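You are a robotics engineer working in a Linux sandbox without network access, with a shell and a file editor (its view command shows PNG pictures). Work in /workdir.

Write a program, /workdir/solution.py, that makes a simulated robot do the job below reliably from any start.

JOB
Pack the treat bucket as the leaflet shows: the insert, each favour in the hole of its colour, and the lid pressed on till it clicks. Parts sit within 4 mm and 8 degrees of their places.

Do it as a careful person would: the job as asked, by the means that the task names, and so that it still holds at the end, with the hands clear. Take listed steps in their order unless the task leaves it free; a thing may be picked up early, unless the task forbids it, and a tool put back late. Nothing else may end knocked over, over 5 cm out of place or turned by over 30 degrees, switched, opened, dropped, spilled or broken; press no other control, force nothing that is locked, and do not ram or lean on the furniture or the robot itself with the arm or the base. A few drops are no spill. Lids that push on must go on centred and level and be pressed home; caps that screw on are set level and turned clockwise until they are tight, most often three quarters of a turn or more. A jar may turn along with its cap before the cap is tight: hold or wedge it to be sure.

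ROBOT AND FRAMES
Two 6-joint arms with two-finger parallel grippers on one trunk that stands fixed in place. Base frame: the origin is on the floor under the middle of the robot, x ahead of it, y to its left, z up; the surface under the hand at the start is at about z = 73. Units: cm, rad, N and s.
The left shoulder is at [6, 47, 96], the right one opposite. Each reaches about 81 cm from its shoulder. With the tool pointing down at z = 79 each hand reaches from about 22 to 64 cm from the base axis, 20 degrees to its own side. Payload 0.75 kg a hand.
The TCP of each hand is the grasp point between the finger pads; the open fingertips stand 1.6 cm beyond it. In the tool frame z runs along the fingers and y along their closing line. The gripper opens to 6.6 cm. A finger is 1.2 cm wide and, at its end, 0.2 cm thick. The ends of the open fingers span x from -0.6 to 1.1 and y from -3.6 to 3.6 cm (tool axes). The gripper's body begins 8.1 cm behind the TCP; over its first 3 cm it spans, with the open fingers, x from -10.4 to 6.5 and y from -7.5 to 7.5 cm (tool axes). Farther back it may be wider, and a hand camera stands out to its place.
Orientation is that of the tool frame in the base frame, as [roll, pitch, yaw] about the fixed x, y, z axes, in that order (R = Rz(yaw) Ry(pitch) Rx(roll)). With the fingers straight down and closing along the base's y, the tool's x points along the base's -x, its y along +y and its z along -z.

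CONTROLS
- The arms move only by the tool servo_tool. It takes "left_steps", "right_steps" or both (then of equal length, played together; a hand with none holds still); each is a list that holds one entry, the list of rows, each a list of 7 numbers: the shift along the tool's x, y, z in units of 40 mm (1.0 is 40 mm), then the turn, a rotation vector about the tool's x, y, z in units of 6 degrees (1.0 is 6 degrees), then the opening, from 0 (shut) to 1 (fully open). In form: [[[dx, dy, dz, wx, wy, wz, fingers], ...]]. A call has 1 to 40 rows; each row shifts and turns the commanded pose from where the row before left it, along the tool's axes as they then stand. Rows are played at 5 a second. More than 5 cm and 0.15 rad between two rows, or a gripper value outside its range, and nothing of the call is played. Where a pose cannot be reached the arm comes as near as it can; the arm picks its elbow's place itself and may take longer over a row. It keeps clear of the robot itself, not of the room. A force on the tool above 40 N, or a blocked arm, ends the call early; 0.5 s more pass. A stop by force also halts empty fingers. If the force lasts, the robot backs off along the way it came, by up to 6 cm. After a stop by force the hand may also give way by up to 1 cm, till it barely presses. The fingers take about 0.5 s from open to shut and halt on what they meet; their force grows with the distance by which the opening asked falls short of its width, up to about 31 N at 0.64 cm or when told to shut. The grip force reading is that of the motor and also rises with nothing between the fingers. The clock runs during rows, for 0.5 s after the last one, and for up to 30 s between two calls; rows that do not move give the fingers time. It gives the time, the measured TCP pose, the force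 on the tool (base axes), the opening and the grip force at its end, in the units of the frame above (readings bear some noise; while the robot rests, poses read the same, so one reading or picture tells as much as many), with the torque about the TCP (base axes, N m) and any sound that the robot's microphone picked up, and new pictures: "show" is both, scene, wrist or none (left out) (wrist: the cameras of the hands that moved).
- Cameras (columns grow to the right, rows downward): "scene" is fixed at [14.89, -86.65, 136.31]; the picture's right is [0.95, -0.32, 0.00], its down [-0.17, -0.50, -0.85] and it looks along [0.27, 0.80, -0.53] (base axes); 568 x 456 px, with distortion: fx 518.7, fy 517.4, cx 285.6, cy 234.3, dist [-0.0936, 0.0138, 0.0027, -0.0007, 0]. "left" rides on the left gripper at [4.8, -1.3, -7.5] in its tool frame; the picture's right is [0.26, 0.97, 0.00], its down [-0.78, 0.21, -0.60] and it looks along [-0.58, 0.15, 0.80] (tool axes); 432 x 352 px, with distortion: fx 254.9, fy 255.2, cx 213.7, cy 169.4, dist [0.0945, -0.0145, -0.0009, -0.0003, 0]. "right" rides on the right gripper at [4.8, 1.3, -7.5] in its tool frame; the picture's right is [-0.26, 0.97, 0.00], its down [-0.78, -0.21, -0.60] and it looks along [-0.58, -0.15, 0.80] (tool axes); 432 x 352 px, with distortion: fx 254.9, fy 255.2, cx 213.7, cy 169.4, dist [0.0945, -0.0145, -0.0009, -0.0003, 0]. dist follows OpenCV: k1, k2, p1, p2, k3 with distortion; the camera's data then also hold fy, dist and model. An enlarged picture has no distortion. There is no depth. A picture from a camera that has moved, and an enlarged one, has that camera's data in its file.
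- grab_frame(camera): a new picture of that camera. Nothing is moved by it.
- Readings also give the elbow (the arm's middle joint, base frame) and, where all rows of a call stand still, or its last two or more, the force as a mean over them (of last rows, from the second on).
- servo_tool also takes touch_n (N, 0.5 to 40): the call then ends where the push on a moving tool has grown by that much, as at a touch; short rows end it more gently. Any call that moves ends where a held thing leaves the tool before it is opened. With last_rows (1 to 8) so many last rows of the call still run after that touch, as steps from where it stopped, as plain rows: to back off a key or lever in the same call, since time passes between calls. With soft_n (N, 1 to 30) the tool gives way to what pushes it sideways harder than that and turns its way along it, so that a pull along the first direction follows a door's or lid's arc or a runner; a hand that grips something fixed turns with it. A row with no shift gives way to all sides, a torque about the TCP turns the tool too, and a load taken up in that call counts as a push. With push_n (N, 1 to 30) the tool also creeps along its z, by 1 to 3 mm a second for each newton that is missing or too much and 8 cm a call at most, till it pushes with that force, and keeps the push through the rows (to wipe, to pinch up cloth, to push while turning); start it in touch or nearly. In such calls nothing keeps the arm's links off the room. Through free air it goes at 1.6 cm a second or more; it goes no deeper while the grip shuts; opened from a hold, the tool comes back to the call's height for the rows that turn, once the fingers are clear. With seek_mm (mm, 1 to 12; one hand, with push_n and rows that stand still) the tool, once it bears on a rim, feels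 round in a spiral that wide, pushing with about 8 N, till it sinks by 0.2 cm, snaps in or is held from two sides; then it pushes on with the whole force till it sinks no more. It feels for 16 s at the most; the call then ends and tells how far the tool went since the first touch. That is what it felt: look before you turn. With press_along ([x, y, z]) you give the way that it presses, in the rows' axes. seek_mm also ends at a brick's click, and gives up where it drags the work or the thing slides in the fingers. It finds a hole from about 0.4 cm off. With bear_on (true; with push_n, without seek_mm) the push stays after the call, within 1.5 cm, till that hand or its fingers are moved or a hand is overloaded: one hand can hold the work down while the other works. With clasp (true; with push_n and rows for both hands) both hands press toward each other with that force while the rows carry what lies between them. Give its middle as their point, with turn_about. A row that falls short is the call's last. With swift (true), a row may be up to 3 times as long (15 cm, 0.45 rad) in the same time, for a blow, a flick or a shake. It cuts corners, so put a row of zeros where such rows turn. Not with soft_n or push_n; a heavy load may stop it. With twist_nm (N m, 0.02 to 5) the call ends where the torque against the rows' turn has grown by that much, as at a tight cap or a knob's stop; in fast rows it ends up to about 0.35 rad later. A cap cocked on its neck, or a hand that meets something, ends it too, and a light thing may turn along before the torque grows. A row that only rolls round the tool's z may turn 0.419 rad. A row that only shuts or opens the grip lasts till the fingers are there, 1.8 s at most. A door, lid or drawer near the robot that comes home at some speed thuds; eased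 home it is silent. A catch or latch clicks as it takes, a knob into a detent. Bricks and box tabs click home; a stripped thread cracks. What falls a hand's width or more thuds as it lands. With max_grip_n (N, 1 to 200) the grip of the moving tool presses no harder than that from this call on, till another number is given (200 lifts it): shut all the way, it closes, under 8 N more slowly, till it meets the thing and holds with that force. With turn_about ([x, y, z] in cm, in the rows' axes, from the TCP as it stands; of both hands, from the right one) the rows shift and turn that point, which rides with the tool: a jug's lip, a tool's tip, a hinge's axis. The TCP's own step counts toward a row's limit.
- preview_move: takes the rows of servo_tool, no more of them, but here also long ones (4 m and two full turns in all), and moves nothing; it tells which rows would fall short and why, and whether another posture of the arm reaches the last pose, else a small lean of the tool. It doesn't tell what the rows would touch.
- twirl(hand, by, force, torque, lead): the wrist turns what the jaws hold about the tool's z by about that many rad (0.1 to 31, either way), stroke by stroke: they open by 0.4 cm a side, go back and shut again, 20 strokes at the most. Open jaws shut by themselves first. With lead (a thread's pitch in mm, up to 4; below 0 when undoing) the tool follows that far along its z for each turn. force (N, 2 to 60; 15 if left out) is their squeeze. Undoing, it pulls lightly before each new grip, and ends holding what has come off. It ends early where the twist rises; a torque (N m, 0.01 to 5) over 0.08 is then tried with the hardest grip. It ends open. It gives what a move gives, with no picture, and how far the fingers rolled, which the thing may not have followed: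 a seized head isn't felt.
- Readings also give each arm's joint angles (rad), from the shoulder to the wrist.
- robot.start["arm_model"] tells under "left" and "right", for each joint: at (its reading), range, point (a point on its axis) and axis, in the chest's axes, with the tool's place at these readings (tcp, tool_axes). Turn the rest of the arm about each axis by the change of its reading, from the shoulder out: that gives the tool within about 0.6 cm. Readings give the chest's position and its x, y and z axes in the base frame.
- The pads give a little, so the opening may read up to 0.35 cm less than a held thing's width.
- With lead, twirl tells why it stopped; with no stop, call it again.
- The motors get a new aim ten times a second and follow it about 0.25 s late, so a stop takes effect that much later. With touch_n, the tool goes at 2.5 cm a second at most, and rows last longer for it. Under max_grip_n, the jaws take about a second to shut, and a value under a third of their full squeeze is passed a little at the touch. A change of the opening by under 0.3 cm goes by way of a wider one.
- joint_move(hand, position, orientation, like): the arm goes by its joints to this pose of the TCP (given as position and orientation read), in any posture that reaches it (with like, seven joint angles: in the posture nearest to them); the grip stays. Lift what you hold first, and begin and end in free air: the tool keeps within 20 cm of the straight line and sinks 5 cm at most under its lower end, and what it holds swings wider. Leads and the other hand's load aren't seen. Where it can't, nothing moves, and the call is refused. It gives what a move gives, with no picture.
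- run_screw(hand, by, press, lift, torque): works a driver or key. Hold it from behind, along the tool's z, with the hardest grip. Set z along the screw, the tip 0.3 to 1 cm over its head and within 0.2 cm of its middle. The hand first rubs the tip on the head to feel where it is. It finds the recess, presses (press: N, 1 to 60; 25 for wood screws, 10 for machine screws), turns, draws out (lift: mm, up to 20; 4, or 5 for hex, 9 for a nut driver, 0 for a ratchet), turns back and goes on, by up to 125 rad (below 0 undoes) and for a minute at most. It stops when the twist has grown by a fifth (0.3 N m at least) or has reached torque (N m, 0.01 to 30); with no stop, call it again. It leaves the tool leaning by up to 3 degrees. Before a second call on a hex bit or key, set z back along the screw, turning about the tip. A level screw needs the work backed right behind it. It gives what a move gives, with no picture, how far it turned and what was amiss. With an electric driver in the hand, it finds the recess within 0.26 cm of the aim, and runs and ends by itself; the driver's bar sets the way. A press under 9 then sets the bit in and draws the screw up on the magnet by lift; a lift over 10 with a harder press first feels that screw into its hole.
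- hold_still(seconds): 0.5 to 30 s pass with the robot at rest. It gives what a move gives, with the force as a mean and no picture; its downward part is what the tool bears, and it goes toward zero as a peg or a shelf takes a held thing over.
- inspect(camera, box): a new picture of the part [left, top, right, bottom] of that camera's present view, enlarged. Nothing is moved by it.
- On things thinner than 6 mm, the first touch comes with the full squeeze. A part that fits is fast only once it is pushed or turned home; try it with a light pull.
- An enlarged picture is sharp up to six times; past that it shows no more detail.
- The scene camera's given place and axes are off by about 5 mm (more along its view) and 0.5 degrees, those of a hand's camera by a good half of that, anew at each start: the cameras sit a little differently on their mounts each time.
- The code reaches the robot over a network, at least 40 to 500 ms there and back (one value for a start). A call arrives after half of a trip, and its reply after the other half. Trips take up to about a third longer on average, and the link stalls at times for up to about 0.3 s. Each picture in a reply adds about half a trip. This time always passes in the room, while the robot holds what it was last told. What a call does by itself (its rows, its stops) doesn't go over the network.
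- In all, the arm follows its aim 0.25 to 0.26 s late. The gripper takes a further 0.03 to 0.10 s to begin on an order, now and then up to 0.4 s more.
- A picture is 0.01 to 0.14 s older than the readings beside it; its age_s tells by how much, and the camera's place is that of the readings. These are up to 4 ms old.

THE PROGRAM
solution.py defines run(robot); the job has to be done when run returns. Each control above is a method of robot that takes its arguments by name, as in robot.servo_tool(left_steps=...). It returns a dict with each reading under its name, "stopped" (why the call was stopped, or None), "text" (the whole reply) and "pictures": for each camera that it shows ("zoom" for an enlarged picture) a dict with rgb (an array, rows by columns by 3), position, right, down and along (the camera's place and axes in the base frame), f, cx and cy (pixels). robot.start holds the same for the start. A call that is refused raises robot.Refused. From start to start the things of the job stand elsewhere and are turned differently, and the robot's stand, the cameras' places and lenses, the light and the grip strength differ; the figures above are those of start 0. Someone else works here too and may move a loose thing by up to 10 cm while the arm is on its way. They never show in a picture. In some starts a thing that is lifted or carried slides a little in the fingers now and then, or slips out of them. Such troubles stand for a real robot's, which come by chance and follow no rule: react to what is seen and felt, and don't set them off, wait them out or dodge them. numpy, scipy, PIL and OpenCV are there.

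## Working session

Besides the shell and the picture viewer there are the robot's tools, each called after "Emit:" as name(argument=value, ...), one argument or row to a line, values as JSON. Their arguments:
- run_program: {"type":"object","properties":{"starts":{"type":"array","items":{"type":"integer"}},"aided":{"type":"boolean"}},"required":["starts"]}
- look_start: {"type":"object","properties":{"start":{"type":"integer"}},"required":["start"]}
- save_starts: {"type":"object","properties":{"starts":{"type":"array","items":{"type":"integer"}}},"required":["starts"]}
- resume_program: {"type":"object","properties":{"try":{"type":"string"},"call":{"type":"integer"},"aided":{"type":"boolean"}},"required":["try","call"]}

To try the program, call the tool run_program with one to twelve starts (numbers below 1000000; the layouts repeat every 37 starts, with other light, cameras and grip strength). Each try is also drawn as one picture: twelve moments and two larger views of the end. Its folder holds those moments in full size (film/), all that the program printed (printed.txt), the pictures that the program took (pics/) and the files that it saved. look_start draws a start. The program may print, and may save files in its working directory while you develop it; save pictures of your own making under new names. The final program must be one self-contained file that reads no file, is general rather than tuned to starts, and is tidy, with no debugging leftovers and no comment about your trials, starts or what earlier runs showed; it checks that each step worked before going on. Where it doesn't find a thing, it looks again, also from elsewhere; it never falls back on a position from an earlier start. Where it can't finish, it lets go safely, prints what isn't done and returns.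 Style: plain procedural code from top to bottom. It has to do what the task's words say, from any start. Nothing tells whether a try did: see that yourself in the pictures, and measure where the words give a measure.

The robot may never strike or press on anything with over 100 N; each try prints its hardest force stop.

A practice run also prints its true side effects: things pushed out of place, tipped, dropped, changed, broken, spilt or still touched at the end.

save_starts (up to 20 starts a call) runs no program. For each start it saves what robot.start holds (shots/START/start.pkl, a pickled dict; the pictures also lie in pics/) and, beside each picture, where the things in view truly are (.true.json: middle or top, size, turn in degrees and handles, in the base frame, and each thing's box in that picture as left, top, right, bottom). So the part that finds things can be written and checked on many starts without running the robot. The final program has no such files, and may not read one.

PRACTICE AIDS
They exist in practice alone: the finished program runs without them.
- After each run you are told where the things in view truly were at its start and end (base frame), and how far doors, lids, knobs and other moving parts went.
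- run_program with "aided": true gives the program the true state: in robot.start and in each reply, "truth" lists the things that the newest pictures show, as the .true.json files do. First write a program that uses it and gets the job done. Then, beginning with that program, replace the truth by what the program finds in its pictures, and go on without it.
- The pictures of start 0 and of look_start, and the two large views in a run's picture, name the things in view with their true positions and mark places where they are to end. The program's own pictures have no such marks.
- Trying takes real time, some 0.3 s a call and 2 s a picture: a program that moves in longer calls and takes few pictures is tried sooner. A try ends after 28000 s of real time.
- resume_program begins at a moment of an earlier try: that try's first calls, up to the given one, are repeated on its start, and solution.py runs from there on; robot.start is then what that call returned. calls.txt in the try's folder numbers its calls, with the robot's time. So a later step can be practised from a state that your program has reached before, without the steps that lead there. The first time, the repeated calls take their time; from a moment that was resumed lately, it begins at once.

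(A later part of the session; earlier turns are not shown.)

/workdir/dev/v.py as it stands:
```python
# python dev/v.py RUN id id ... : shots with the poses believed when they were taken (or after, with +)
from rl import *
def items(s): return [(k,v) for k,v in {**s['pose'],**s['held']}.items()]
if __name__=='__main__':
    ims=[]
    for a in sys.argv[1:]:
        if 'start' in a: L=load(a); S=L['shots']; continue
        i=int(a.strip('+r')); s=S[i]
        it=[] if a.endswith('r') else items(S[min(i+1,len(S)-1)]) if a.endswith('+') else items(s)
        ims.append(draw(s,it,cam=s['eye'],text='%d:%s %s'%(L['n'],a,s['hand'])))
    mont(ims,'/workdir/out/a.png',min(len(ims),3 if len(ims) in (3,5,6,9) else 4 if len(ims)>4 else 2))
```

Emit:
run_program(
  starts=[14,5,27,2,11,36],
  aided=true,
)

```text
start 14: the program ran to its end; ended at 1239 s after 925 calls; force stops 0; side effects: none; picture: runs/014_start14/film.png
truly, at the start (base frame, cm): treat bucket middle [42.8, -22.7, 81.1], turned 88.0 degrees; card insert middle [37.1, -1.9, 79.9], turned 67.0 degrees; bubble tube middle [54.5, -4.2, 79.8], turned -90.0 degrees; sweet tube middle [60.7, 21.0, 79.3], turned -24.0 degrees; crayon box middle [49.8, 31.4, 74.8], turned 0.0 degrees; jelly bean box middle [54.5, 1.6, 79.5], turned -90.0 degrees; glow stick middle [54.5, 13.2, 80.0], turned -90.0 degrees; bucket lid middle [45.0, -45.7, 75.8], turned 94.0 degrees; bucket kit board middle [52.0, -19.5, 73.4], turned -90.0 degrees; winding peg middle [56.0, 57.2, 76.1], turned -90.0 degrees; winding peg middle [56.0, 52.8, 76.1], turned -90.0 degrees; favour holder middle [54.5, 7.7, 74.5], turned -90.0 degrees; crank handle middle [60.5, 57.2, 77.3], turned -90.0 degrees; leaflet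 middle [70.4, -19.5, 87.2], turned -90.0 degrees
truly, at the end (base frame, cm): treat bucket middle [44.1, -22.8, 81.1], turned 98.0 degrees; card insert middle [44.1, -22.8, 80.8], turned 56.0 degrees; bubble tube middle [48.8, -22.6, 80.7], turned 47.0 degrees; sweet tube middle [45.4, -18.3, 80.4], turned 136.0 degrees; crayon box middle [40.2, -20.2, 80.2], turned -124.0 degrees; jelly bean box middle [40.6, -25.7, 80.4], turned -142.0 degrees; glow stick middle [45.7, -27.1, 80.9], turned -56.0 degrees; bucket lid middle [44.1, -22.8, 89.4], turned -161.0 degrees; winding peg middle [56.0, 57.2, 76.1], turned -90.0 degrees; crank handle middle [60.5, 57.2, 77.3], turned -90.0 degrees

start 5: the program ran to its end; ended at 626 s after 328 calls; force stops 0; side effects: treat bubbles is still touched; picture: runs/014_start5/film.png
truly, at the start (base frame, cm): treat bucket middle [39.0, -14.5, 81.1], turned -90.0 degrees; card insert middle [34.5, 7.0, 79.9], turned -65.0 degrees; bubble tube middle [49.5, 0.8, 79.8], turned -90.0 degrees; sweet tube middle [58.7, 21.6, 79.3], turned -80.0 degrees; crayon box middle [31.4, 19.8, 79.1], turned -12.0 degrees; jelly bean box middle [49.5, 6.6, 79.5], turned -90.0 degrees; glow stick middle [49.5, 18.2, 80.0], turned -90.0 degrees; bucket lid middle [34.4, -36.1, 75.8], turned 16.0 degrees; favour holder middle [49.5, 12.6, 74.5], turned -90.0 degrees; bucket kit board middle [47.0, -14.5, 73.4], turned -90.0 degrees
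truly, at the end (base frame, cm): treat bucket middle [39.2, -14.3, 81.1], turned -92.0 degrees; card insert middle [39.3, -14.2, 80.8], turned -74.0 degrees; bubble tube middle [36.2, -17.7, 88.9], turned 126.0 degrees; sweet tube middle [41.8, -18.0, 80.4], turned -47.0 degrees; crayon box middle [43.6, -12.9, 80.2], turned 106.0 degrees; jelly bean box middle [49.4, 6.6, 79.5], turned -90.0 degrees; glow stick middle [49.5, 18.2, 80.0], turned -90.0 degrees; bucket lid middle [34.4, -36.1, 75.8], turned 15.0 degrees; bucket kit board middle [47.0, -14.5, 73.4], turned -90.0 degrees; leaflet middle [65.4, -14.5, 87.2], turned -90.0 degrees; winding peg middle [46.5, 57.8, 76.1], turned -90.0 degrees; favour holder middle [49.5, 12.6, 74.5], turned -90.0 degrees; winding peg middle [46.5, 62.2, 76.1], turned -90.0 degrees; winding peg middle [51.0, 57.8, 76.1], turned -90.0 degrees; winding peg middle [51.0, 62.2, 76.1], turned -90.0 degrees; spool spindle middle [55.5, 57.8, 79.0], turned -90.0 degrees
    put(hand, place, final)
    ~~~^^^^^^^^^^^^^^^^^^^^
  File "solution.py", line 1340, in put
    if place is not None and method(hand, place):
                             ~~~~~~^^^^^^^^^^^^^
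  File "solution.py", line 1418, in slot_favour
    hover(hand, mouth, 0.9)
    ~~~~~^^^^^^^^^^^^^^^^^^
  File "solution.py", line 1205, in hover
    goal, start = place @ inv(ARM[hand]["grasp"]), off(hand, place)[2]
                  ~~~~~~^~~~~~~~~~~~~~~~~~~~~~~~~
ValueError: matmul: Input operand 0 does not have enough dimensions (has 0, gufunc core with signature (n?,k),(k,m?)->(n?,m?) requires 1)

start 27: the program ran to its end; ended at 1369 s after 872 calls; force stops 0; side effects: treat bubbles is still touched; picture: runs/014_start27/film.png
truly, at the start (base frame, cm): treat bucket middle [33.4, -3.6, 81.1], turned 99.0 degrees; card insert middle [34.2, 19.8, 79.9], turned -165.0 degrees; bubble tube middle [49.5, 10.8, 79.8], turned -90.0 degrees; sweet tube middle [41.9, 45.6, 74.4], turned 179.0 degrees; crayon box middle [50.3, 45.3, 73.8], turned 4.0 degrees; jelly bean box middle [49.5, 16.6, 79.5], turned -90.0 degrees; glow stick middle [49.5, 28.2, 80.0], turned -90.0 degrees; bucket lid middle [39.9, -29.5, 75.8], turned 77.0 degrees; bucket kit board middle [47.0, -4.5, 73.4], turned -90.0 degrees; leaflet middle [65.4, -4.5, 87.2], turned -90.0 degrees; favour holder middle [49.5, 22.6, 74.5], turned -90.0 degrees; winding peg middle [46.5, 67.8, 76.1], turned -90.0 degrees; winding peg middle [51.0, 67.8, 76.1], turned -90.0 degrees; spool spindle middle [55.5, 67.8, 79.0], turned -90.0 degrees
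truly, at the end (base frame, cm): treat bucket middle [33.5, -3.8, 81.1], turned 99.0 degrees; card insert middle [33.6, -3.8, 80.8], turned 16.0 degrees; bubble tube middle [37.0, -6.6, 88.8], turned -100.0 degrees; sweet tube middle [37.5, -1.2, 80.4], turned 112.0 degrees; crayon box middle [32.3, 0.5, 80.2], turned 15.0 degrees; jelly bean box middle [49.4, 16.6, 79.5], turned -90.0 degrees; glow stick middle [49.5, 28.2, 80.0], turned -90.0 degrees; bucket lid middle [39.9, -29.5, 75.8], turned 77.0 degrees; bucket kit board middle [47.0, -4.5, 73.4], turned -90.0 degrees; leaflet middle [65.4, -4.5, 87.2], turned -90.0 degrees; ball of twine middle [31.3, -55.9, 76.6], turned -111.0 degrees; favour holder middle [49.4, 22.7, 74.5], turned -90.0 degrees; cauldron shade middle [47.5, -52.5, 74.6], turned -90.0 degrees; pumpkin shade middle [46.5, -59.8, 74.9], turned -70.0 degrees; ghost shade middle [54.9, -53.3, 75.2], turned -61.0 degrees; cauldron shade middle [54.0, -59.9, 74.6], turned -90.0 degrees
    put(hand, place, final)
    ~~~^^^^^^^^^^^^^^^^^^^^
  File "solution.py", line 1340, in put
    if place is not None and method(hand, place):
                             ~~~~~~^^^^^^^^^^^^^
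  File "solution.py", line 1418, in slot_favour
    hover(hand, mouth, 0.9)
    ~~~~~^^^^^^^^^^^^^^^^^^
  File "solution.py", line 1205, in hover
    goal, start = place @ inv(ARM[hand]["grasp"]), off(hand, place)[2]
                  ~~~~~~^~~~~~~~~~~~~~~~~~~~~~~~~
ValueError: matmul: Input operand 0 does not have enough dimensions (has 0, gufunc core with signature (n?,k),(k,m?)->(n?,m?) requires 1)

start 2: the program ran to its end; ended at 1496 s after 931 calls; force stops 0; side effects: treat bubbles is still touched; treat bubbles does not stay where it was left; picture: runs/014_start2/film.png
truly, at the start (base frame, cm): treat bucket middle [43.1, -18.9, 81.1], turned -90.0 degrees; card insert middle [38.8, 2.6, 79.9], turned -65.0 degrees; bubble tube middle [53.7, -3.7, 79.8], turned -90.0 degrees; sweet tube middle [52.9, 31.3, 74.5], turned -178.0 degrees; crayon box middle [61.7, 23.7, 79.1], turned -62.0 degrees; jelly bean box middle [53.8, 2.1, 79.5], turned -90.0 degrees; glow stick middle [53.9, 13.7, 80.0], turned -90.0 degrees; bucket lid middle [38.9, -41.3, 75.8], turned 110.0 degrees; favour holder middle [53.8, 8.2, 74.5], turned -90.0 degrees; bucket kit board middle [51.1, -19.0, 73.4], turned -90.0 degrees
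truly, at the end (base frame, cm): treat bucket middle [42.7, -19.2, 81.1], turned -96.0 degrees; card insert middle [42.7, -19.2, 80.8], turned 111.0 degrees; bubble tube middle [45.4, -15.0, 88.9], turned -83.0 degrees; sweet tube middle [39.9, -15.8, 80.4], turned 96.0 degrees; crayon box middle [38.4, -21.0, 80.2], turned -69.0 degrees; jelly bean box middle [53.5, 2.0, 79.5], turned -91.0 degrees; glow stick middle [53.7, 13.6, 80.0], turned -91.0 degrees; bucket lid middle [39.0, -41.3, 75.8], turned 110.0 degrees; bucket kit board middle [51.1, -18.9, 73.4], turned -90.0 degrees; leaflet middle [69.5, -19.1, 87.2], turned -90.0 degrees; favour holder middle [53.6, 8.1, 74.5], turned -91.0 degrees; winding peg middle [46.5, 52.8, 76.1], turned -90.0 degrees; winding peg middle [51.0, 52.8, 76.1], turned -90.0 degrees; spool spindle middle [55.5, 52.8, 79.0], turned -90.0 degrees; crank handle middle [55.5, 57.2, 77.3], turned -90.0 degrees
    put(hand, place, final)
    ~~~^^^^^^^^^^^^^^^^^^^^
  File "solution.py", line 1340, in put
    if place is not None and method(hand, place):
                             ~~~~~~^^^^^^^^^^^^^
  File "solution.py", line 1418, in slot_favour
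    hover(hand, mouth, 0.9)
    ~~~~~^^^^^^^^^^^^^^^^^^
  File "solution.py", line 1205, in hover
    goal, start = place @ inv(ARM[hand]["grasp"]), off(hand, place)[2]
                  ~~~~~~^~~~~~~~~~~~~~~~~~~~~~~~~
ValueError: matmul: Input operand 0 does not have enough dimensions (has 0, gufunc core with signature (n?,k),(k,m?)->(n?,m?) requires 1)

start 11: the program ran to its end; ended at 1277 s after 880 calls; force stops 0; side effects: none; picture: runs/014_start11/film.png
truly, at the start (base frame, cm): treat bucket middle [41.2, -13.4, 81.1], turned -88.0 degrees; card insert middle [34.7, 10.4, 79.9], turned 144.0 degrees; bubble tube middle [51.3, 2.2, 79.8], turned -88.0 degrees; sweet tube middle [58.6, 12.9, 79.3], turned 85.0 degrees; crayon box middle [54.0, -4.6, 79.1], turned 44.0 degrees; jelly bean box middle [51.1, 8.0, 79.5], turned -88.0 degrees; glow stick middle [50.7, 19.6, 80.0], turned -88.0 degrees; bucket lid middle [41.1, -43.4, 75.8], turned 30.0 degrees; favour holder middle [50.9, 14.0, 74.5], turned -88.0 degrees; bucket kit board middle [49.2, -13.2, 73.4], turned -88.0 degrees
truly, at the end (base frame, cm): treat bucket middle [41.8, -12.8, 81.1], turned -87.0 degrees; card insert middle [41.8, -12.7, 80.8], turned 123.0 degrees; bubble tube middle [43.5, -8.4, 80.7], turned 101.0 degrees; sweet tube middle [38.1, -9.9, 80.4], turned -28.0 degrees; crayon box middle [38.0, -15.2, 80.2], turned 123.0 degrees; jelly bean box middle [43.0, -17.1, 80.4], turned 105.0 degrees; glow stick middle [46.3, -13.1, 80.9], turned -2.0 degrees; bucket lid middle [41.8, -12.8, 89.4], turned 74.0 degrees; winding peg middle [46.5, 57.8, 76.1], turned -90.0 degrees; ball of twine middle [36.4, -65.3, 76.6], turned -99.0 degrees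; winding peg middle [51.0, 57.8, 76.1], turned -90.0 degrees; winding peg middle [51.0, 62.2, 76.1], turned -90.0 degrees

start 36: the program ran to its end; ended at 935 s after 515 calls; force stops 0; side effects: none; picture: runs/014_start36/film.png
truly, at the start (base frame, cm): treat bucket middle [47.2, -11.4, 81.1], turned -89.0 degrees; card insert middle [41.1, 9.5, 79.9], turned 180.0 degrees; bubble tube middle [57.6, 3.9, 79.8], turned -89.0 degrees; sweet tube middle [60.6, -3.2, 79.3], turned -94.0 degrees; crayon box middle [41.2, 22.7, 79.1], turned -150.0 degrees; jelly bean box middle [57.6, 9.7, 79.5], turned -89.0 degrees; glow stick middle [57.5, 21.3, 80.0], turned -89.0 degrees; bucket lid middle [49.0, -40.9, 75.8], turned -18.0 degrees; bucket kit board middle [55.2, -11.4, 73.4], turned -89.0 degrees; leaflet middle [73.6, -11.2, 87.2], turned -89.0 degrees
truly, at the end (base frame, cm): treat bucket middle [47.2, -11.8, 81.1], turned -90.0 degrees; card insert middle [47.2, -11.9, 80.8], turned 162.0 degrees; bubble tube middle [57.6, 3.9, 79.8], turned -89.0 degrees; sweet tube middle [60.6, -3.2, 79.3], turned -94.0 degrees; crayon box middle [37.5, -19.6, 74.7], turned 133.0 degrees; jelly bean box middle [57.6, 9.7, 79.5], turned -89.0 degrees; glow stick middle [57.5, 21.3, 80.0], turned -89.0 degrees; bucket lid middle [49.0, -40.9, 75.8], turned -18.0 degrees; ball of twine middle [38.1, -61.5, 76.6], turned -109.0 degrees; winding peg middle [51.5, 57.8, 76.1], turned -90.0 degrees; winding peg middle [51.5, 62.2, 76.1], turned -90.0 degrees; winding peg middle [56.0, 57.8, 76.1], turned -90.0 degrees; cauldron shade middle [52.5, -62.5, 74.6], turned -90.0 degrees; winding peg middle [56.0, 62.2, 76.1], turned -90.0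 degrees; spool spindle middle [60.5, 57.8, 79.0], turned -90.0 degrees
failed crayon box
```

```bash
cd /workdir; grep -h "WRONG\|SEEK" runs/014*/dbg.txt | sed 's/  */ /g' | cut -c1-260 | head -30; for n in 5 27 2; do grep "aim" runs/014_start$n/dbg.txt | tail -1 | cut -c1-140; done
```

```text
[174 284s] WRONG False [ 0.33 -0.05 -0.1 ] 58
[176 301s] SEEK [ 0.46 0.45 -0.2 ] [-0.49 1.21 -1.57] [ 3.9 5.8 10.4] ["right joints allow a turn about the tool's z of: [2.793, -3.142]", 'the right tool went since the first touch: [0.2, 0.45, -0.11]'] 59
[268 399s] WRONG False [ 0.22 0.14 -0.07] 87
[270 413s] SEEK [ 0.02 0.38 -5.34] [-1.35 2.56 -0.23] [-2.7 -2.2 0.5] ["right joints allow a turn about the tool's z of: [2.793, -3.142]", 'the right tool went since the first touch: [-0.25, 0.04, -5.24]', 'stopped in row 4 (right hand): it sank and bears agai
[415 622s] WRONG False [-0.31 0.09 -0.01] 138
[417 637s] SEEK [ 0.75 0.39 -5.27] [1.09 0.2 0.07] [-3. -4.4 -2. ] ["right joints allow a turn about the tool's z of: [1.571, -4.538]", 'the right tool went since the first touch: [0.77, 0.29, -5.28]', 'stopped in row 4 (right hand): it sank and bears again, o
[596 917s] WRONG False [-0.09 0.25 0.03] 201
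[598 926s] SEEK [-0.18 0.29 -5.26] [-0.17 -0.22 0.09] [-7.4 -7.1 -1.4] ["right joints allow a turn about the tool's z of: [0.349, -5.76]", 'the right tool went since the first touch: [-0.09, 0.03, -5.3]', 'stopped in row 4 (right hand): it sank and bears again
[697 1045s] WRONG True [ 0.21 0.24 -0.93] 227
[790 1155s] WRONG False [-0.11 0.26 0.05] 252
[792 1172s] SEEK [ 0.12 -0.58 -5.25] [-0.82 0.03 -0.11] [1. 0.9 8.9] ["right joints allow a turn about the tool's z of: [1.047, -4.887]", 'the right tool went since the first touch: [0.23, -0.86, -5.29]'] 253
[193 313s] WRONG False [ 0.41 0.26 -0.2 ] 61
[195 330s] SEEK [ 0.7 0.67 -0.26] [ 1.32 -0.99 0.55] [3.2 4.4 9.6] ["right joints allow a turn about the tool's z of: [1.571, -4.363]", 'the right tool went since the first touch: [0.35, 0.4, -0.07]'] 62
[252 394s] WRONG False [ 0.14 0.26 -0.17] 78
[254 407s] SEEK [ 0.15 0.09 -5.36] [ 4.23 1.01 -0.19] [-1.4 -1.2 1.3] ["right joints allow a turn about the tool's z of: [1.745, -4.189]", 'the right tool went since the first touch: [-0.2, -0.64, -5.22]', 'stopped in row 4 (right hand): it sank and bears agai
[354 528s] WRONG False [0.24 0.29 0.01] 104
[356 540s] SEEK [ 0.34 1.19 -5.25] [-0.69 0.38 -0.25] [-1.9 -3. -0.8] ["right joints allow a turn about the tool's z of: [0.175, -5.76]", 'the right tool went since the first touch: [0.12, 0.85, -5.28]', 'stopped in row 4 (right hand): it sank and bears again,
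[451 646s] WRONG True [-0.11 -0.35 -0.74] 130
[546 759s] WRONG False [-0.28 -0.06 -0.02] 155
[548 776s] SEEK [ 0.11 -0.25 -0.38] [0.83 0.68 0.29] [6.4 3.2 6.9] ["right joints allow a turn about the tool's z of: [4.363, -1.571]", 'the right tool went since the first touch: [0.41, -0.22, -0.36]'] 156
[591 828s] WRONG False [-0.36 -0.08 -0.19] 171
[593 842s] SEEK [ 0.46 -0.31 -5.59] [0.26 0.42 0.16] [-0.9 1.1 1.6] ["right joints allow a turn about the tool's z of: [4.189, -1.92]", 'the right tool went since the first touch: [0.78, -0.25, -5.4]', 'stopped in row 4 (right hand): it sank and bears again, o
[632 884s] WRONG False [ 0.28 0.3 -0.05] 187
[634 898s] SEEK [ 0.02 1.15 -0.33] [ 0.24 -0.66 0.84] [-9. -4.5 7.4] ["right joints allow a turn about the tool's z of: [4.189, -1.745]", 'the right tool went since the first touch: [-0.25, 0.89, -0.28]'] 188
[756 1029s] WRONG True [ 0.36 0. -0.8 ] 220
[849 1140s] WRONG False [0.26 0.18 0.04] 245
[851 1157s] SEEK [ 0.31 0.13 -0.16] [ 0.59 -0.9 0.46] [ 4.5 4. 10. ] ["right joints allow a turn about the tool's z of: [2.967, -2.967]", 'the right tool went since the first touch: [0.01, -0.08, -0.2]'] 246
[189 345s] WRONG False [ 0.22 -0.09 -0.15] 59
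[191 362s] SEEK [ 0.04 -0.5 -0.33] [-0.31 -1.29 0.79] [-1.9 2.3 6.4] ["right joints allow a turn about the tool's z of: [2.967, -3.142]", 'the right tool went since the first touch: [-0.25, -0.48, -0.17]'] 60
[231 418s] WRONG False [ 0.31 -0.16 -0.14] 75
[327 624s] aim insert [99] [0. 0. 0.] [-0.  0. -0.] 0.00 [1.   1.   0.25]
[871 1369s] aim insert [295] [-0.06  0.08  0.11] [-0.06  0.11  0.56] 0.28 [0.48 0.66 0.15]
[930 1496s] aim insert [293] [-0.11 -0.2  -0.  ] [-0.01  0.01  0.61] 0.07 [0.51 0.67 0.25]
```

```bash
cd /workdir; export OMP_NUM_THREADS=1; python dev/v.py 014_start5 99 014_start27 295 014_start2 293; for n in 27 2 36; do echo == $n; grep "CHOOSE\|MOVED\|PUT F\|DROP\|failed\|REACH\|ROUTE\|at its" runs/014_start$n/dbg.txt | sed 's/array(//; s/  */ /g' | cut -c1-100 | head -34; done
```

```text
== 27
[66 177s] CHOOSE insert 1.18 left True ([33.58, -3.89, 74.8 ]), -5)
[109 234s] at its place insert [-0.03 -0.14 -0.15] [ 0.06 -0.49 0.49]
[109 234s] CHOOSE crayon box 16.03 left False ([26.6 , 10.05, 73.9 ]), 90)
[116 253s] CHOOSE crayon box 13.59 left False ([23.57, 5.57, 73.9 ]), 90)
[150 306s] CHOOSE crayon box 7.39 right False ([ 47.46, -14.07, 73.9 ]), -10)
[186 356s] CHOOSE crayon box 3.11 right True ([32.47, 0.61, 74.89]), -10)
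[232 418s] hover failed 3.65 [-0.31 1.14 4.65]
[232 418s] PUT FAILED 3.51
[251 454s] PUT FAILED 3.51
[269 486s] PUT FAILED 3.51
[280 514s] PUT FAILED 3.51
[285 520s] PUT FAILED 3.51
[290 527s] PUT FAILED 3.51
[295 534s] PUT FAILED 3.51
[318 570s] at its place crayon box [-18.14 -4.33 -4.53] [-87.44 -23.82 23.41]
[318 570s] CHOOSE crayon box 14.09 right False ([ 56.33, -36.62, 73.9 ]), -75)
[352 624s] CHOOSE crayon box 1.95 right True ([32.41, 0.49, 74.9 ]), -5)
[408 695s] hover failed 3.22 [0.14 1.12 4.7 ]
[408 695s] PUT FAILED 3.58
[427 731s] PUT FAILED 3.55
[445 766s] PUT FAILED 3.55
[456 793s] PUT FAILED 3.54
[461 799s] PUT FAILED 3.54
[466 805s] PUT FAILED 3.54
[471 810s] PUT FAILED 3.54
[490 837s] at its place crayon box [-17.72 -12.19 -0.98] [ -0.49 0.02 -59.36]
[490 837s] CHOOSE crayon box 1.79 right True ([32.38, 0.54, 74.86]), -5)
[540 902s] hover failed 3.17 [0.56 0.15 4.78]
[540 902s] PUT FAILED 3.51
[581 968s] hover failed 3.13 [0.31 0.57 4.63]
[581 968s] PUT FAILED 3.51
[629 1039s] hover failed 3.91 [0.23 0.77 5.47]
[629 1039s] PUT FAILED 3.50
[657 1084s] at its place crayon box [16.39 11.31 -1.16] [-0.61 -0.74 75.37]
== 2
[63 168s] CHOOSE insert 1.25 right True ([ 43.14, -18.81, 74.8 ]), -5)
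[104 229s] at its place insert [-0.04 0.03 0.02] [-0.06 -0.62 0.08]
[104 229s] CHOOSE crayon box 6.16 left False ([36.4 , -3.89, 73.9 ]), 20)
[139 283s] CHOOSE crayon box 1.81 right True ([ 39.14, -21.15, 75.07]), -10)
[143 295s] CHOOSE crayon box 1.83 right True ([ 39.14, -21.15, 75.07]), -10)
[193 365s] hover failed 3.23 [0.55 0.08 4.86]
[193 365s] PUT FAILED 3.49
[235 439s] hover failed 3.24 [0.92 0.42 4.91]
[235 439s] PUT FAILED 3.49
[279 512s] hover failed 3.20 [0.39 0.17 4.84]
[279 512s] PUT FAILED 3.49
[302 554s] at its place crayon box [ 0.69 16.23 -1.07] [-0. -0.72 29.75]
[302 554s] CHOOSE crayon box 2.35 right True ([ 39.31, -21.37, 75.08]), -10)
[348 620s] hover failed 3.24 [1.09 0.42 4.88]
[348 620s] PUT FAILED 3.49
[414 714s] PUT FAILED 3.49
[419 727s] PUT FAILED 3.49
[446 767s] at its place crayon box [ 2.28 16.49 -1.07] [ 0.03 -0.46 19.3 ]
[446 767s] CHOOSE crayon box 2.65 right True ([ 39.48, -22.41, 75.06]), -10)
[513 854s] PUT FAILED 3.49
[554 924s] hover failed 3.21 [0.84 0.56 4.79]
[554 924s] PUT FAILED 3.49
[617 1016s] PUT FAILED 3.49
[640 1055s] at its place crayon box [-8.1 9.67 -0.92] [0.69 0.02 3.71]
[640 1055s] CHOOSE crayon box 2.86 right True ([ 39.55, -22.25, 74.93]), -10)
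[700 1137s] PUT FAILED 3.49
[705 1151s] PUT FAILED 3.49
[759 1227s] at its place crayon box [-0.11 -0.02 -0.06] [ 0.34 -0.5 0.55]
[759 1227s] CHOOSE sweet tube 8.94 left False ([31.51, -8.65, 73.9 ]), 60)
[800 1304s] CHOOSE sweet tube 1.58 right True ([ 39.26, -16.89, 75.05]), 0)
[848 1380s] hover failed 0.70 [0.36 0.76 1.61]
[848 1380s] PUT FAILED 2.75
[902 1459s] at its place sweet tube [-0.48 0.32 0.17] [-0.48 0.06 -0.1 ]
[902 1459s] CHOOSE bubble tube 5.08 right True ([ 45.57, -15.17, 75.01]), 15)
== 36
[62 171s] CHOOSE insert 7.56 left False ([34.63, 4.46, 73.9 ]), 0)
[69 185s] MOVED insert [-3.34 -3.95 -0.08] [28, 29]
[71 189s] CHOOSE insert 2.23 right True ([ 46.57, -11.3 , 74.8 ]), 10)
[117 261s] at its place insert [-0.03 -0.08 -0.12] [-0.08 -0.11 -0.19]
[117 261s] CHOOSE crayon box 5.64 left False ([30.57, -1.21, 73.9 ]), 0)
[121 272s] CHOOSE crayon box 5.60 left False ([30.59, -2.71, 73.9 ]), 0)
[153 319s] CHOOSE crayon box 1.62 right True ([ 45.27, -15.71, 74.89]), -5)
[217 421s] PUT FAILED 3.51
[222 434s] PUT FAILED 3.51
[226 441s] PUT FAILED 3.51
[248 478s] at its place crayon box [-0.86 15.19 -1.01] [ 0.16 -0.21 -27.95]
[248 478s] CHOOSE crayon box 2.59 right True ([ 45.11, -15.63, 74.73]), -10)
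[314 576s] PUT FAILED 3.51
[384 684s] PUT FAILED 3.51
[448 786s] PUT FAILED 3.51
[474 835s] at its place crayon box [-9.35 8.68 -1.24] [ 0.43 0.39 -28.99]
[474 835s] CHOOSE crayon box 2.96 right True ([ 44.87, -16.1 , 74.88]), -10)
[514 930s] CHOOSE crayon box inf None False None
```

View /workdir/out/a.png

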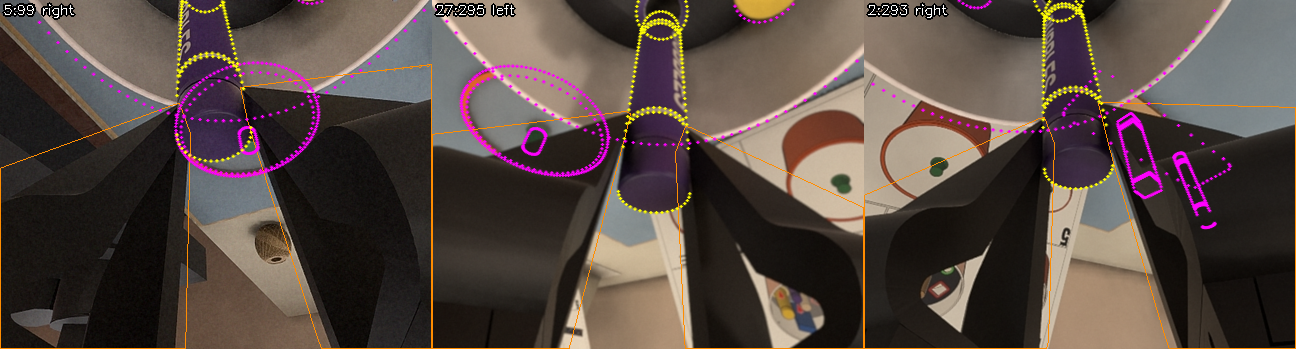

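```bash
cd /workdir && ls && wc -l src/*.py dev/*.py && cat build.sh && cat src/00*.py src/10_model.py src/20_motion.py
```

```text
__pycache__
build.sh
dev
old
out
pics
runs
shots
solution.py
src
start0
   178 src/10_model.py
   152 src/20_motion.py
   200 src/30_vision.py
   161 src/35_find.py
   179 src/40_plan.py
   134 src/42_look.py
   109 src/45_choose.py
   291 src/50_main.py
    62 dev/base0.py
    19 dev/err1.py
    45 dev/err2.py
    24 dev/exp1.py
    56 dev/exp2.py
    25 dev/exp3.py
    14 dev/exp4.py
    18 dev/exp5.py
    29 dev/exp6.py
    25 dev/fake.py
    88 dev/fit1.py
    40 dev/grip.py
    23 dev/lib.py
    41 dev/logwrap.py
    15 dev/mont.py
    12 dev/moves.py
    14 dev/ov.py
    14 dev/recal.py
    29 dev/rl.py
    19 dev/t1.py
    14 dev/t10.py
    23 dev/t11.py
    29 dev/t12.py
    13 dev/t13.py
    34 dev/t14.py
     7 dev/t15.py
     8 dev/t16.py
    16 dev/t17.py
    18 dev/t18.py
     6 dev/t2.py
    41 dev/t3.py
     7 dev/t4.py
     7 dev/t5.py
    30 dev/t6.py
    31 dev/t7.py
     6 dev/t8.py
    43 dev/t9.py
    14 dev/tab.py
    24 dev/unwrap.py
    11 dev/v.py
    10 dev/w.py
  2408 total
#!/bin/bash
cd /workdir && cat src/*.py "$@" dev/logwrap.py > solution.py && python -m py_compile solution.py && wc -l solution.py
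"""Pack the treat bucket: the insert, the five favours, then the lid.

Both arms first calibrate their joints and cameras on the insert. Things are found in the hand cameras' pictures by
colour and measured by fitting their edges. A thing that no single hand can take to its place is set down in between.
Poses are 4 x 4 matrices in the base frame, in cm. A thing's origin is the middle of its foot, with z up its length.
"""
import itertools

import cv2
import numpy as np
from scipy.optimize import least_squares
from scipy.spatial.transform import Rotation

# The arms.
HANDS = ("left", "right")
SIDE = {"left": -1.0, "right": 1.0}
UPPER_ARM, FOREARM, WRIST_TO_TCP, ELBOW_OFFSET = 30.594, 30.0, 20.0, 0.1974
FULL_OPENING = 6.6
STAND = (18.0, 90.0)     # how far ahead and up the arms keep away from the robot's own stand
SAG, FRICTION = np.array([0, -2, -8, 0, 0, 0]) / 1000, np.array([3, 4, 8, 5, 4.5, 4]) / 1000      # per joint, in rad
CAMERA = np.array([4.82, 1.28, -7.47])     # of the right hand, in the tool frame
# Sections of a finger: z, then its range in x, then its range in y beyond half the opening.
FINGER = np.array([[1.6, -0.3, 0.9, 0.0, 0.2], [0.0, -0.8, 1.3, 0.1, 1.0], [-2.0, -1.7, 1.7, 0.3, 2.0],
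                   [-4.5, -2.6, 2.8, 0.45, 2.65], [-7.2, -2.0, 2.0, 0.7, 2.7]])

# Balls (x, y, z, radius) that cover the gripper's body: rail, camera, side mount and wrist.
BODY = np.array([[x, y, -8.6, 1.6] for x in (-1.3, 1.3) for y in np.linspace(-6.3, 6.3, 7)]
                + [[5.1, -1.3, -7.9, 1.4], [5.1, 1.3, -7.9, 1.4], [4.0, 0, -10.5, 2.2], [-9.2, 0, -11.2, 3.3],
                   [-5.5, 0, -11.2, 3.0], [-1.3, 0, -11, 3.6], [0, 0, -15, 3.8], [0, 0, -19, 3.8], [0, 0, -23, 3.8]])

# The kit. Favours are in the leaflet's order; holes are counted anticlockwise round the insert.
FAVOURS = {
    "crayon box": dict(size=(1.65, 3.55, 10.4), round=False, colour="blue", hole=0),
    "sweet tube": dict(size=(2.9, 2.9, 10.8), round=True, colour="yellow", hole=4),
    "bubble tube": dict(size=(2.2, 2.2, 11.4), round=True, colour="purple", hole=3),
    "glow stick": dict(size=(1.6, 1.6, 11.8), round=True, colour="green", hole=2),
    "jelly bean box": dict(size=(2.15, 2.15, 10.8), round=False, colour="red", hole=1),
}
HOLE_CIRCLE, RING_WIDTH, DISC_HEIGHT = 4.61, 0.55, 5.45
RIM_RADIUS, RIM_HEIGHT, FLOOR_RADIUS = 8.7, 14.4, 6.9
# The upright parts of each thing, as (size, round). The last one is the part to grip.
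PARTS = {name: [(favour["size"], favour["round"])] for name, favour in FAVOURS.items()}
PARTS.update(insert=[((14.8, 14.8, DISC_HEIGHT), True), ((2.2, 2.2, 12.0), True)],
             lid=[((18.2, 18.2, 0.9), True), ((2.05, 2.05, 3.7), True)],
             bucket=[((2 * RIM_RADIUS, 2 * RIM_RADIUS, RIM_HEIGHT), True)],
             holder=[((7.0, 28.7, 1.2), False)])
BOARD_Z, BOARD_SIZE, LEAFLET_SIZE = 73.9, (58.0, 86.0, 0.9), (19.3, 42.0, 26.5)
CLEAR_Z = BOARD_Z + RIM_HEIGHT + 2.5     # over everything but the leaflet
BOARD_FROM_HOLDER, LEAFLET_FROM_HOLDER, LEAFLET_LEAN = (-2.5, -27.1), (15.9, -27.1), 0.42
# Hue, its tolerance, and the least saturation.
COLOURS = dict(blue=(219, 18, 0.42), red=(3, 10, 0.5), green=(108, 28, 0.3), purple=(276, 28, 0.28),
               yellow=(48, 10, 0.4), orange=(16, 11, 0.45), wood=(29, 8, 0.4), mat=(208, 35, 0.07))
DISC_COLOUR = np.array([0.238, 0.21, 0.212])
INSERT_FLOOR, BUCKET_FLOOR, LID_OVERLAP = 0.2, 0.9, 0.7

ARM = {}    # per hand: calibration, command and latest readings
POSE = {}   # per thing: where it was last seen or put
WORK = {}   # the robot, its latest reply, and what is packed


# ---------------------------------------------------------------- geometry

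def turn(axis, angle):
    """Rotation about "x", "y" or "z"; an array of angles gives an array of poses."""
    angle = np.asarray(angle, float)
    i, j = {"x": (1, 2), "y": (2, 0), "z": (0, 1)}[axis]
    T = np.tile(np.eye(4), angle.shape + (1, 1))
    T[..., i, i] = T[..., j, j] = np.cos(angle)
    T[..., j, i] = np.sin(angle)
    T[..., i, j] = -np.sin(angle)
    return T


def shift(x=0.0, y=0.0, z=0.0):
    place = np.stack(np.broadcast_arrays(x, y, z), -1)
    T = np.tile(np.eye(4), place.shape[:-1] + (1, 1))
    T[..., :3, 3] = place
    return T


def frame(rotation, place):
    T = np.eye(4)
    T[:3, :3], T[:3, 3] = rotation, place
    return T


def nudge(step):
    """The pose made of a shift and a rotation vector."""
    return frame(Rotation.from_rotvec(step[3:]).as_matrix(), step[:3])


def steps_of(T):
    """The inverse of nudge."""
    return np.concatenate([T[..., :3, 3], Rotation.from_matrix(T[..., :3, :3]).as_rotvec()], -1)


def inv(T):
    return np.linalg.inv(T)


def carry(T, points):
    return points @ np.swapaxes(T[..., :3, :3], -1, -2) + T[..., None, :3, 3]


def yaw_of(T):
    return np.arctan2(T[..., 1, 0], T[..., 0, 0])


def angle_between(a, b):
    return np.arccos(np.clip(np.sum(a * b, -1), -1, 1))


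def circle(radius, z=0.0, n=48):
    a = np.arange(n) * 2 * np.pi / n
    return np.c_[radius * np.cos(a), radius * np.sin(a), np.full(n, z)]


def rectangle(a, b, z=0.0):
    return np.array([[a, -b, z], [a, b, z], [-a, b, z], [-a, -b, z]])


def mesh(*axes):
    return [grid.ravel() for grid in np.meshgrid(*axes, indexing="ij")]


def ramp(value, zero, one):
    return np.clip((value - zero) / (one - zero), 0, 1)


def chain(hand, q):
    """The tool's pose in the shoulder's frame for the six joint angles."""
    s, q = SIDE[hand], np.moveaxis(q, -1, 0)
    return (turn("z", s * q[0]) @ turn("y", q[1] + ELBOW_OFFSET) @ shift(z=UPPER_ARM) @ turn("y", q[2] - ELBOW_OFFSET)
            @ shift(z=FOREARM) @ turn("z", s * q[3]) @ turn("y", q[4]) @ turn("z", s * q[5]) @ shift(z=WRIST_TO_TCP))


def unchain(hand, T):
    """The inverse of chain, with the elbow up and the wrist bent forward."""
    s, wrist = SIDE[hand], T[..., :3, 3] - WRIST_TO_TCP * T[..., :3, 2]
    d = np.minimum(np.linalg.norm(wrist, axis=-1), UPPER_ARM + FOREARM - 1e-3)
    swing = np.arctan2(wrist[..., 1], wrist[..., 0])
    slope = np.arctan2(np.hypot(wrist[..., 0], wrist[..., 1]), wrist[..., 2])
    upper = slope - np.arccos(np.clip((UPPER_ARM ** 2 + d * d - FOREARM ** 2) / (2 * UPPER_ARM * d), -1, 1))
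    lower = slope + np.arccos(np.clip((FOREARM ** 2 + d * d - UPPER_ARM ** 2) / (2 * FOREARM * d), -1, 1))
    W = turn("y", -lower) @ turn("z", -swing) @ T
    return np.stack([s * swing, upper - ELBOW_OFFSET, lower - upper + ELBOW_OFFSET,
                     s * np.arctan2(W[..., 1, 2], W[..., 0, 2]), np.arccos(np.clip(W[..., 2, 2], -1, 1)),
                     s * np.arctan2(W[..., 2, 1], -W[..., 2, 0])], -1)


def forward(hand, q):
    return ARM[hand]["base"] @ chain(hand, q)


def inverse(hand, T):
    return unchain(hand, inv(ARM[hand]["base"]) @ T)


def stretch(hand, T):
    """How far the wrist is from the shoulder."""
    return np.linalg.norm(T[..., :3, 3] - WRIST_TO_TCP * T[..., :3, 2] - ARM[hand]["base"][:3, 3], axis=-1)


def ease(hand, T):
    """How comfortably the arm holds a pose: about the cm to spare, below zero where it cannot."""
    q, d = inverse(hand, T), stretch(hand, T)
    return np.min([UPPER_ARM + FOREARM - 0.7 - d, d - 19, 10 * (1.15 - q[..., 1]), 10 * (2.2 - abs(q[..., 3])),
                   15 * (q[..., 4] - 0.3), 15 * (2.08 - q[..., 4]), 20 * (2.95 - abs(q[..., 5]))], 0)


def pointing(yaw, lean=0.0):
    """The tool pointing down, leant outward along yaw, with its camera on the inner side."""
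    return turn("z", yaw) @ turn("y", np.pi - np.asarray(lean))


def bearing(hand, place):
    return np.arctan2(place[1] - ARM[hand]["shoulder"][1], place[0] - ARM[hand]["shoulder"][0])


# ---------------------------------------------------------------- moving

def read_pose(reply, hand):
    """The tool's pose as read, in the shoulder's frame."""
    return frame(Rotation.from_euler("xyz", reply[hand + "_orientation"]).as_matrix(),
                 reply[hand + "_position"] - ARM[hand]["shoulder"])


def note(reply):
    for hand in HANDS:
        ARM[hand].update(q=unchain(hand, read_pose(reply, hand)), width=reply[hand + "_grip_width"])
    return reply


def set_up(robot):
    start = robot.start
    POSE.clear()
    WORK.update(robot=robot, packed=[], dice=np.random.default_rng(0))
    for hand in HANDS:
        shoulder = np.add(start["arm_model"][hand]["point"][1], np.round(start["chest position"], 1))
        ARM[hand] = dict(shoulder=shoulder, base=shift(*shoulder), errors=np.zeros(18), balance=np.ones(3),
                         lens=start["pictures"][hand], opening=FULL_OPENING, holds=None, grasp=None, adrift=True,
                         drift=np.zeros((3, 6)))
        pose, picture = read_pose(start, hand), start["pictures"][hand]
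        axes = Rotation.from_matrix(np.stack([picture["right"], picture["down"], picture["along"]], 1)).as_matrix()
        ARM[hand].update(command=pose, mount=frame(pose[:3, :3].T @ axes, CAMERA * [1, SIDE[hand], 1]))
    note(start)


def lag(hand, way, q):
    """How far the command has to be ahead of each joint to move it one way (1 or -1), or to leave it unstrained (0).
    At the shoulder that grows with the leverage of the arm's weight."""
    leverage = np.sin(q[1] + ELBOW_OFFSET) + 0.6 * np.sin(q[1] + q[2])
    way = np.broadcast_to(way, 6).astype(int)
    return (SAG + FRICTION * way + ARM[hand]["drift"][way, np.arange(6)]
            + leverage * (0.009 * way - 0.014) * np.eye(6)[1])


def take_over(hand):
    """Command the pose that is read, so that the rows after it start from a known pose."""
    arm = ARM[hand]
    arm["drift"] -= arm["drift"][0]
    pose = chain(hand, arm["q"] + lag(hand, 0, arm["q"]))
    note(WORK["robot"].joint_move(hand=hand, position=(pose[:3, 3] + arm["shoulder"]).tolist(),
                                  orientation=Rotation.from_matrix(pose[:3, :3]).as_euler("xyz").tolist(),
                                  like=np.insert(arm["q"], 2, 0).tolist()))
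    arm.update(command=pose, adrift=False)


def joints(hand):
    return ARM[hand]["q"] + ARM[hand]["errors"][:6]


def tool(hand):
    """Where the tool truly is: the readings with the calibration applied."""
    return forward(hand, joints(hand))


def play(hand, poses, openings=None, **options):
    """Send the commanded pose through these poses, one row each. Tells whether it went all the way."""
    arm, rows = ARM[hand], []
    for i, pose in enumerate(poses):
        if openings is not None:
            arm["opening"] = openings[i]
        parts = steps_of(inv(arm["command"]) @ pose)
        n = int(max(np.linalg.norm(parts[:3]) / 4.8, np.linalg.norm(parts[3:]) / 0.145)) + 1
        for k in range(n, 0, -1):
            step = steps_of(inv(arm["command"]) @ pose) / k
            rows.append([*(step[:3] / 4).tolist(), *(np.degrees(step[3:]) / 6).tolist(),
                         float(np.clip(arm["opening"] / FULL_OPENING, 0, 1))])
            arm["command"] = arm["command"] @ nudge(step)
    for i in range(0, len(rows), 40):
        reply = note(WORK["robot"].servo_tool(**{hand + "_steps": [rows[i:i + 40]]}, **options))
        WORK["reply"] = reply
        if reply["stopped"] or "out of reach" in reply["text"]:
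            arm.update(command=read_pose(reply, hand), adrift=True)
            return False
    return True


def follow(hand, path, **options):
    """Go through true joint angles. Friction makes each joint lag in the way it moves, so the command leads by that.
    Tells whether it went all the way, and the way that each joint went last."""
    arm = ARM[hand]
    lead = unchain(hand, arm["command"]) - arm["q"]
    last, way, commands = joints(hand), np.zeros(6), []
    for q in path:
        moves = abs(q - last) > 0.002
        way = np.where(moves, np.sign(q - last), way)
        last = np.where(moves | (way * (q - last) > 0), q, last)
        lead = np.where(way != 0, lag(hand, way, q), lead)
        commands.append(last - arm["errors"][:6] + lead)
    return play(hand, list(chain(hand, np.array(commands))), **options), way


def learn_lag(hand, way):
    arm = ARM[hand]
    surprise = np.clip(unchain(hand, arm["command"]) - arm["q"] - lag(hand, way, arm["q"]), -0.012, 0.012)
    arm["drift"] += abs(way) * surprise * (0.45 + 0.15 * np.outer([0, 1, -1], way))


def glide(hand, goal, step=1.0, free=True, **options):
    """Move the tool in a straight line, by step cm a row. Tells whether it went all the way."""
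    start = tool(hand)
    parts = steps_of(inv(start) @ goal)
    n = int(max(np.linalg.norm(parts[:3]) / step, np.linalg.norm(parts[3:]) / 0.05)) + 1
    arrived, way = follow(hand, inverse(hand, np.array([start @ nudge(parts * k / n) for k in range(1, n + 1)])), **options)
    if free and arrived:
        learn_lag(hand, way)
    return arrived


def inch(hand, change, rows=1, **options):
    """Turn the joints by a little. One that turns back first takes up most of its play. Tells whether that ran."""
    arm = ARM[hand]
    lead = unchain(hand, arm["command"]) - arm["q"]
    way = np.sign(change) * (abs(change) > 0.0004)
    least = (lag(hand, 0, arm["q"]) + lag(hand, way, arm["q"])) / 2
    lead = np.where(way * (lead - least) < 0, least, lead)
    path = arm["q"] + lead + np.outer(np.arange(1, rows + 1) / rows, change * abs(way))
    return play(hand, list(chain(hand, path)), **options)


def settle(hand, goal, tolerance=0.12):
    """Bring the lowest point of the tool or its load to where the goal pose has it."""
    tip = lowest_point(hand)[None]
    for _ in range(5):
        if np.linalg.norm(carry(goal, tip) - carry(tool(hand), tip)) < tolerance:
            break
        if not inch(hand, inverse(hand, goal) - joints(hand)):
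            return False
    return np.linalg.norm(carry(goal, tip) - carry(tool(hand), tip)) < 0.45


def lowest_point(hand):
    """The fingertips or the foot of what they hold, in the tool frame."""
    return ARM[hand]["grasp"][:3, 3] if ARM[hand]["holds"] else np.array([0, 0, FINGER[0, 0]])


def set_opening(hand, opening, step=7.0):
    """Open or shut the fingers by step cm a row, the tool standing still."""
    arm = ARM[hand]
    n = int(abs(opening - arm["width"]) / step) + 1
    return play(hand, [arm["command"]] * n, np.linspace(arm["width"], opening, n + 1)[1:])


def finger_corners(opening):
    """The corners of both fingers in the tool frame."""
    return np.array([[[x, side * (opening / 2 + y), z] for z, *span in FINGER for x in span[:2] for y in span[2:]]
                     for side in (1, -1)])
cat: 'src/00*.py': No such file or directory
```

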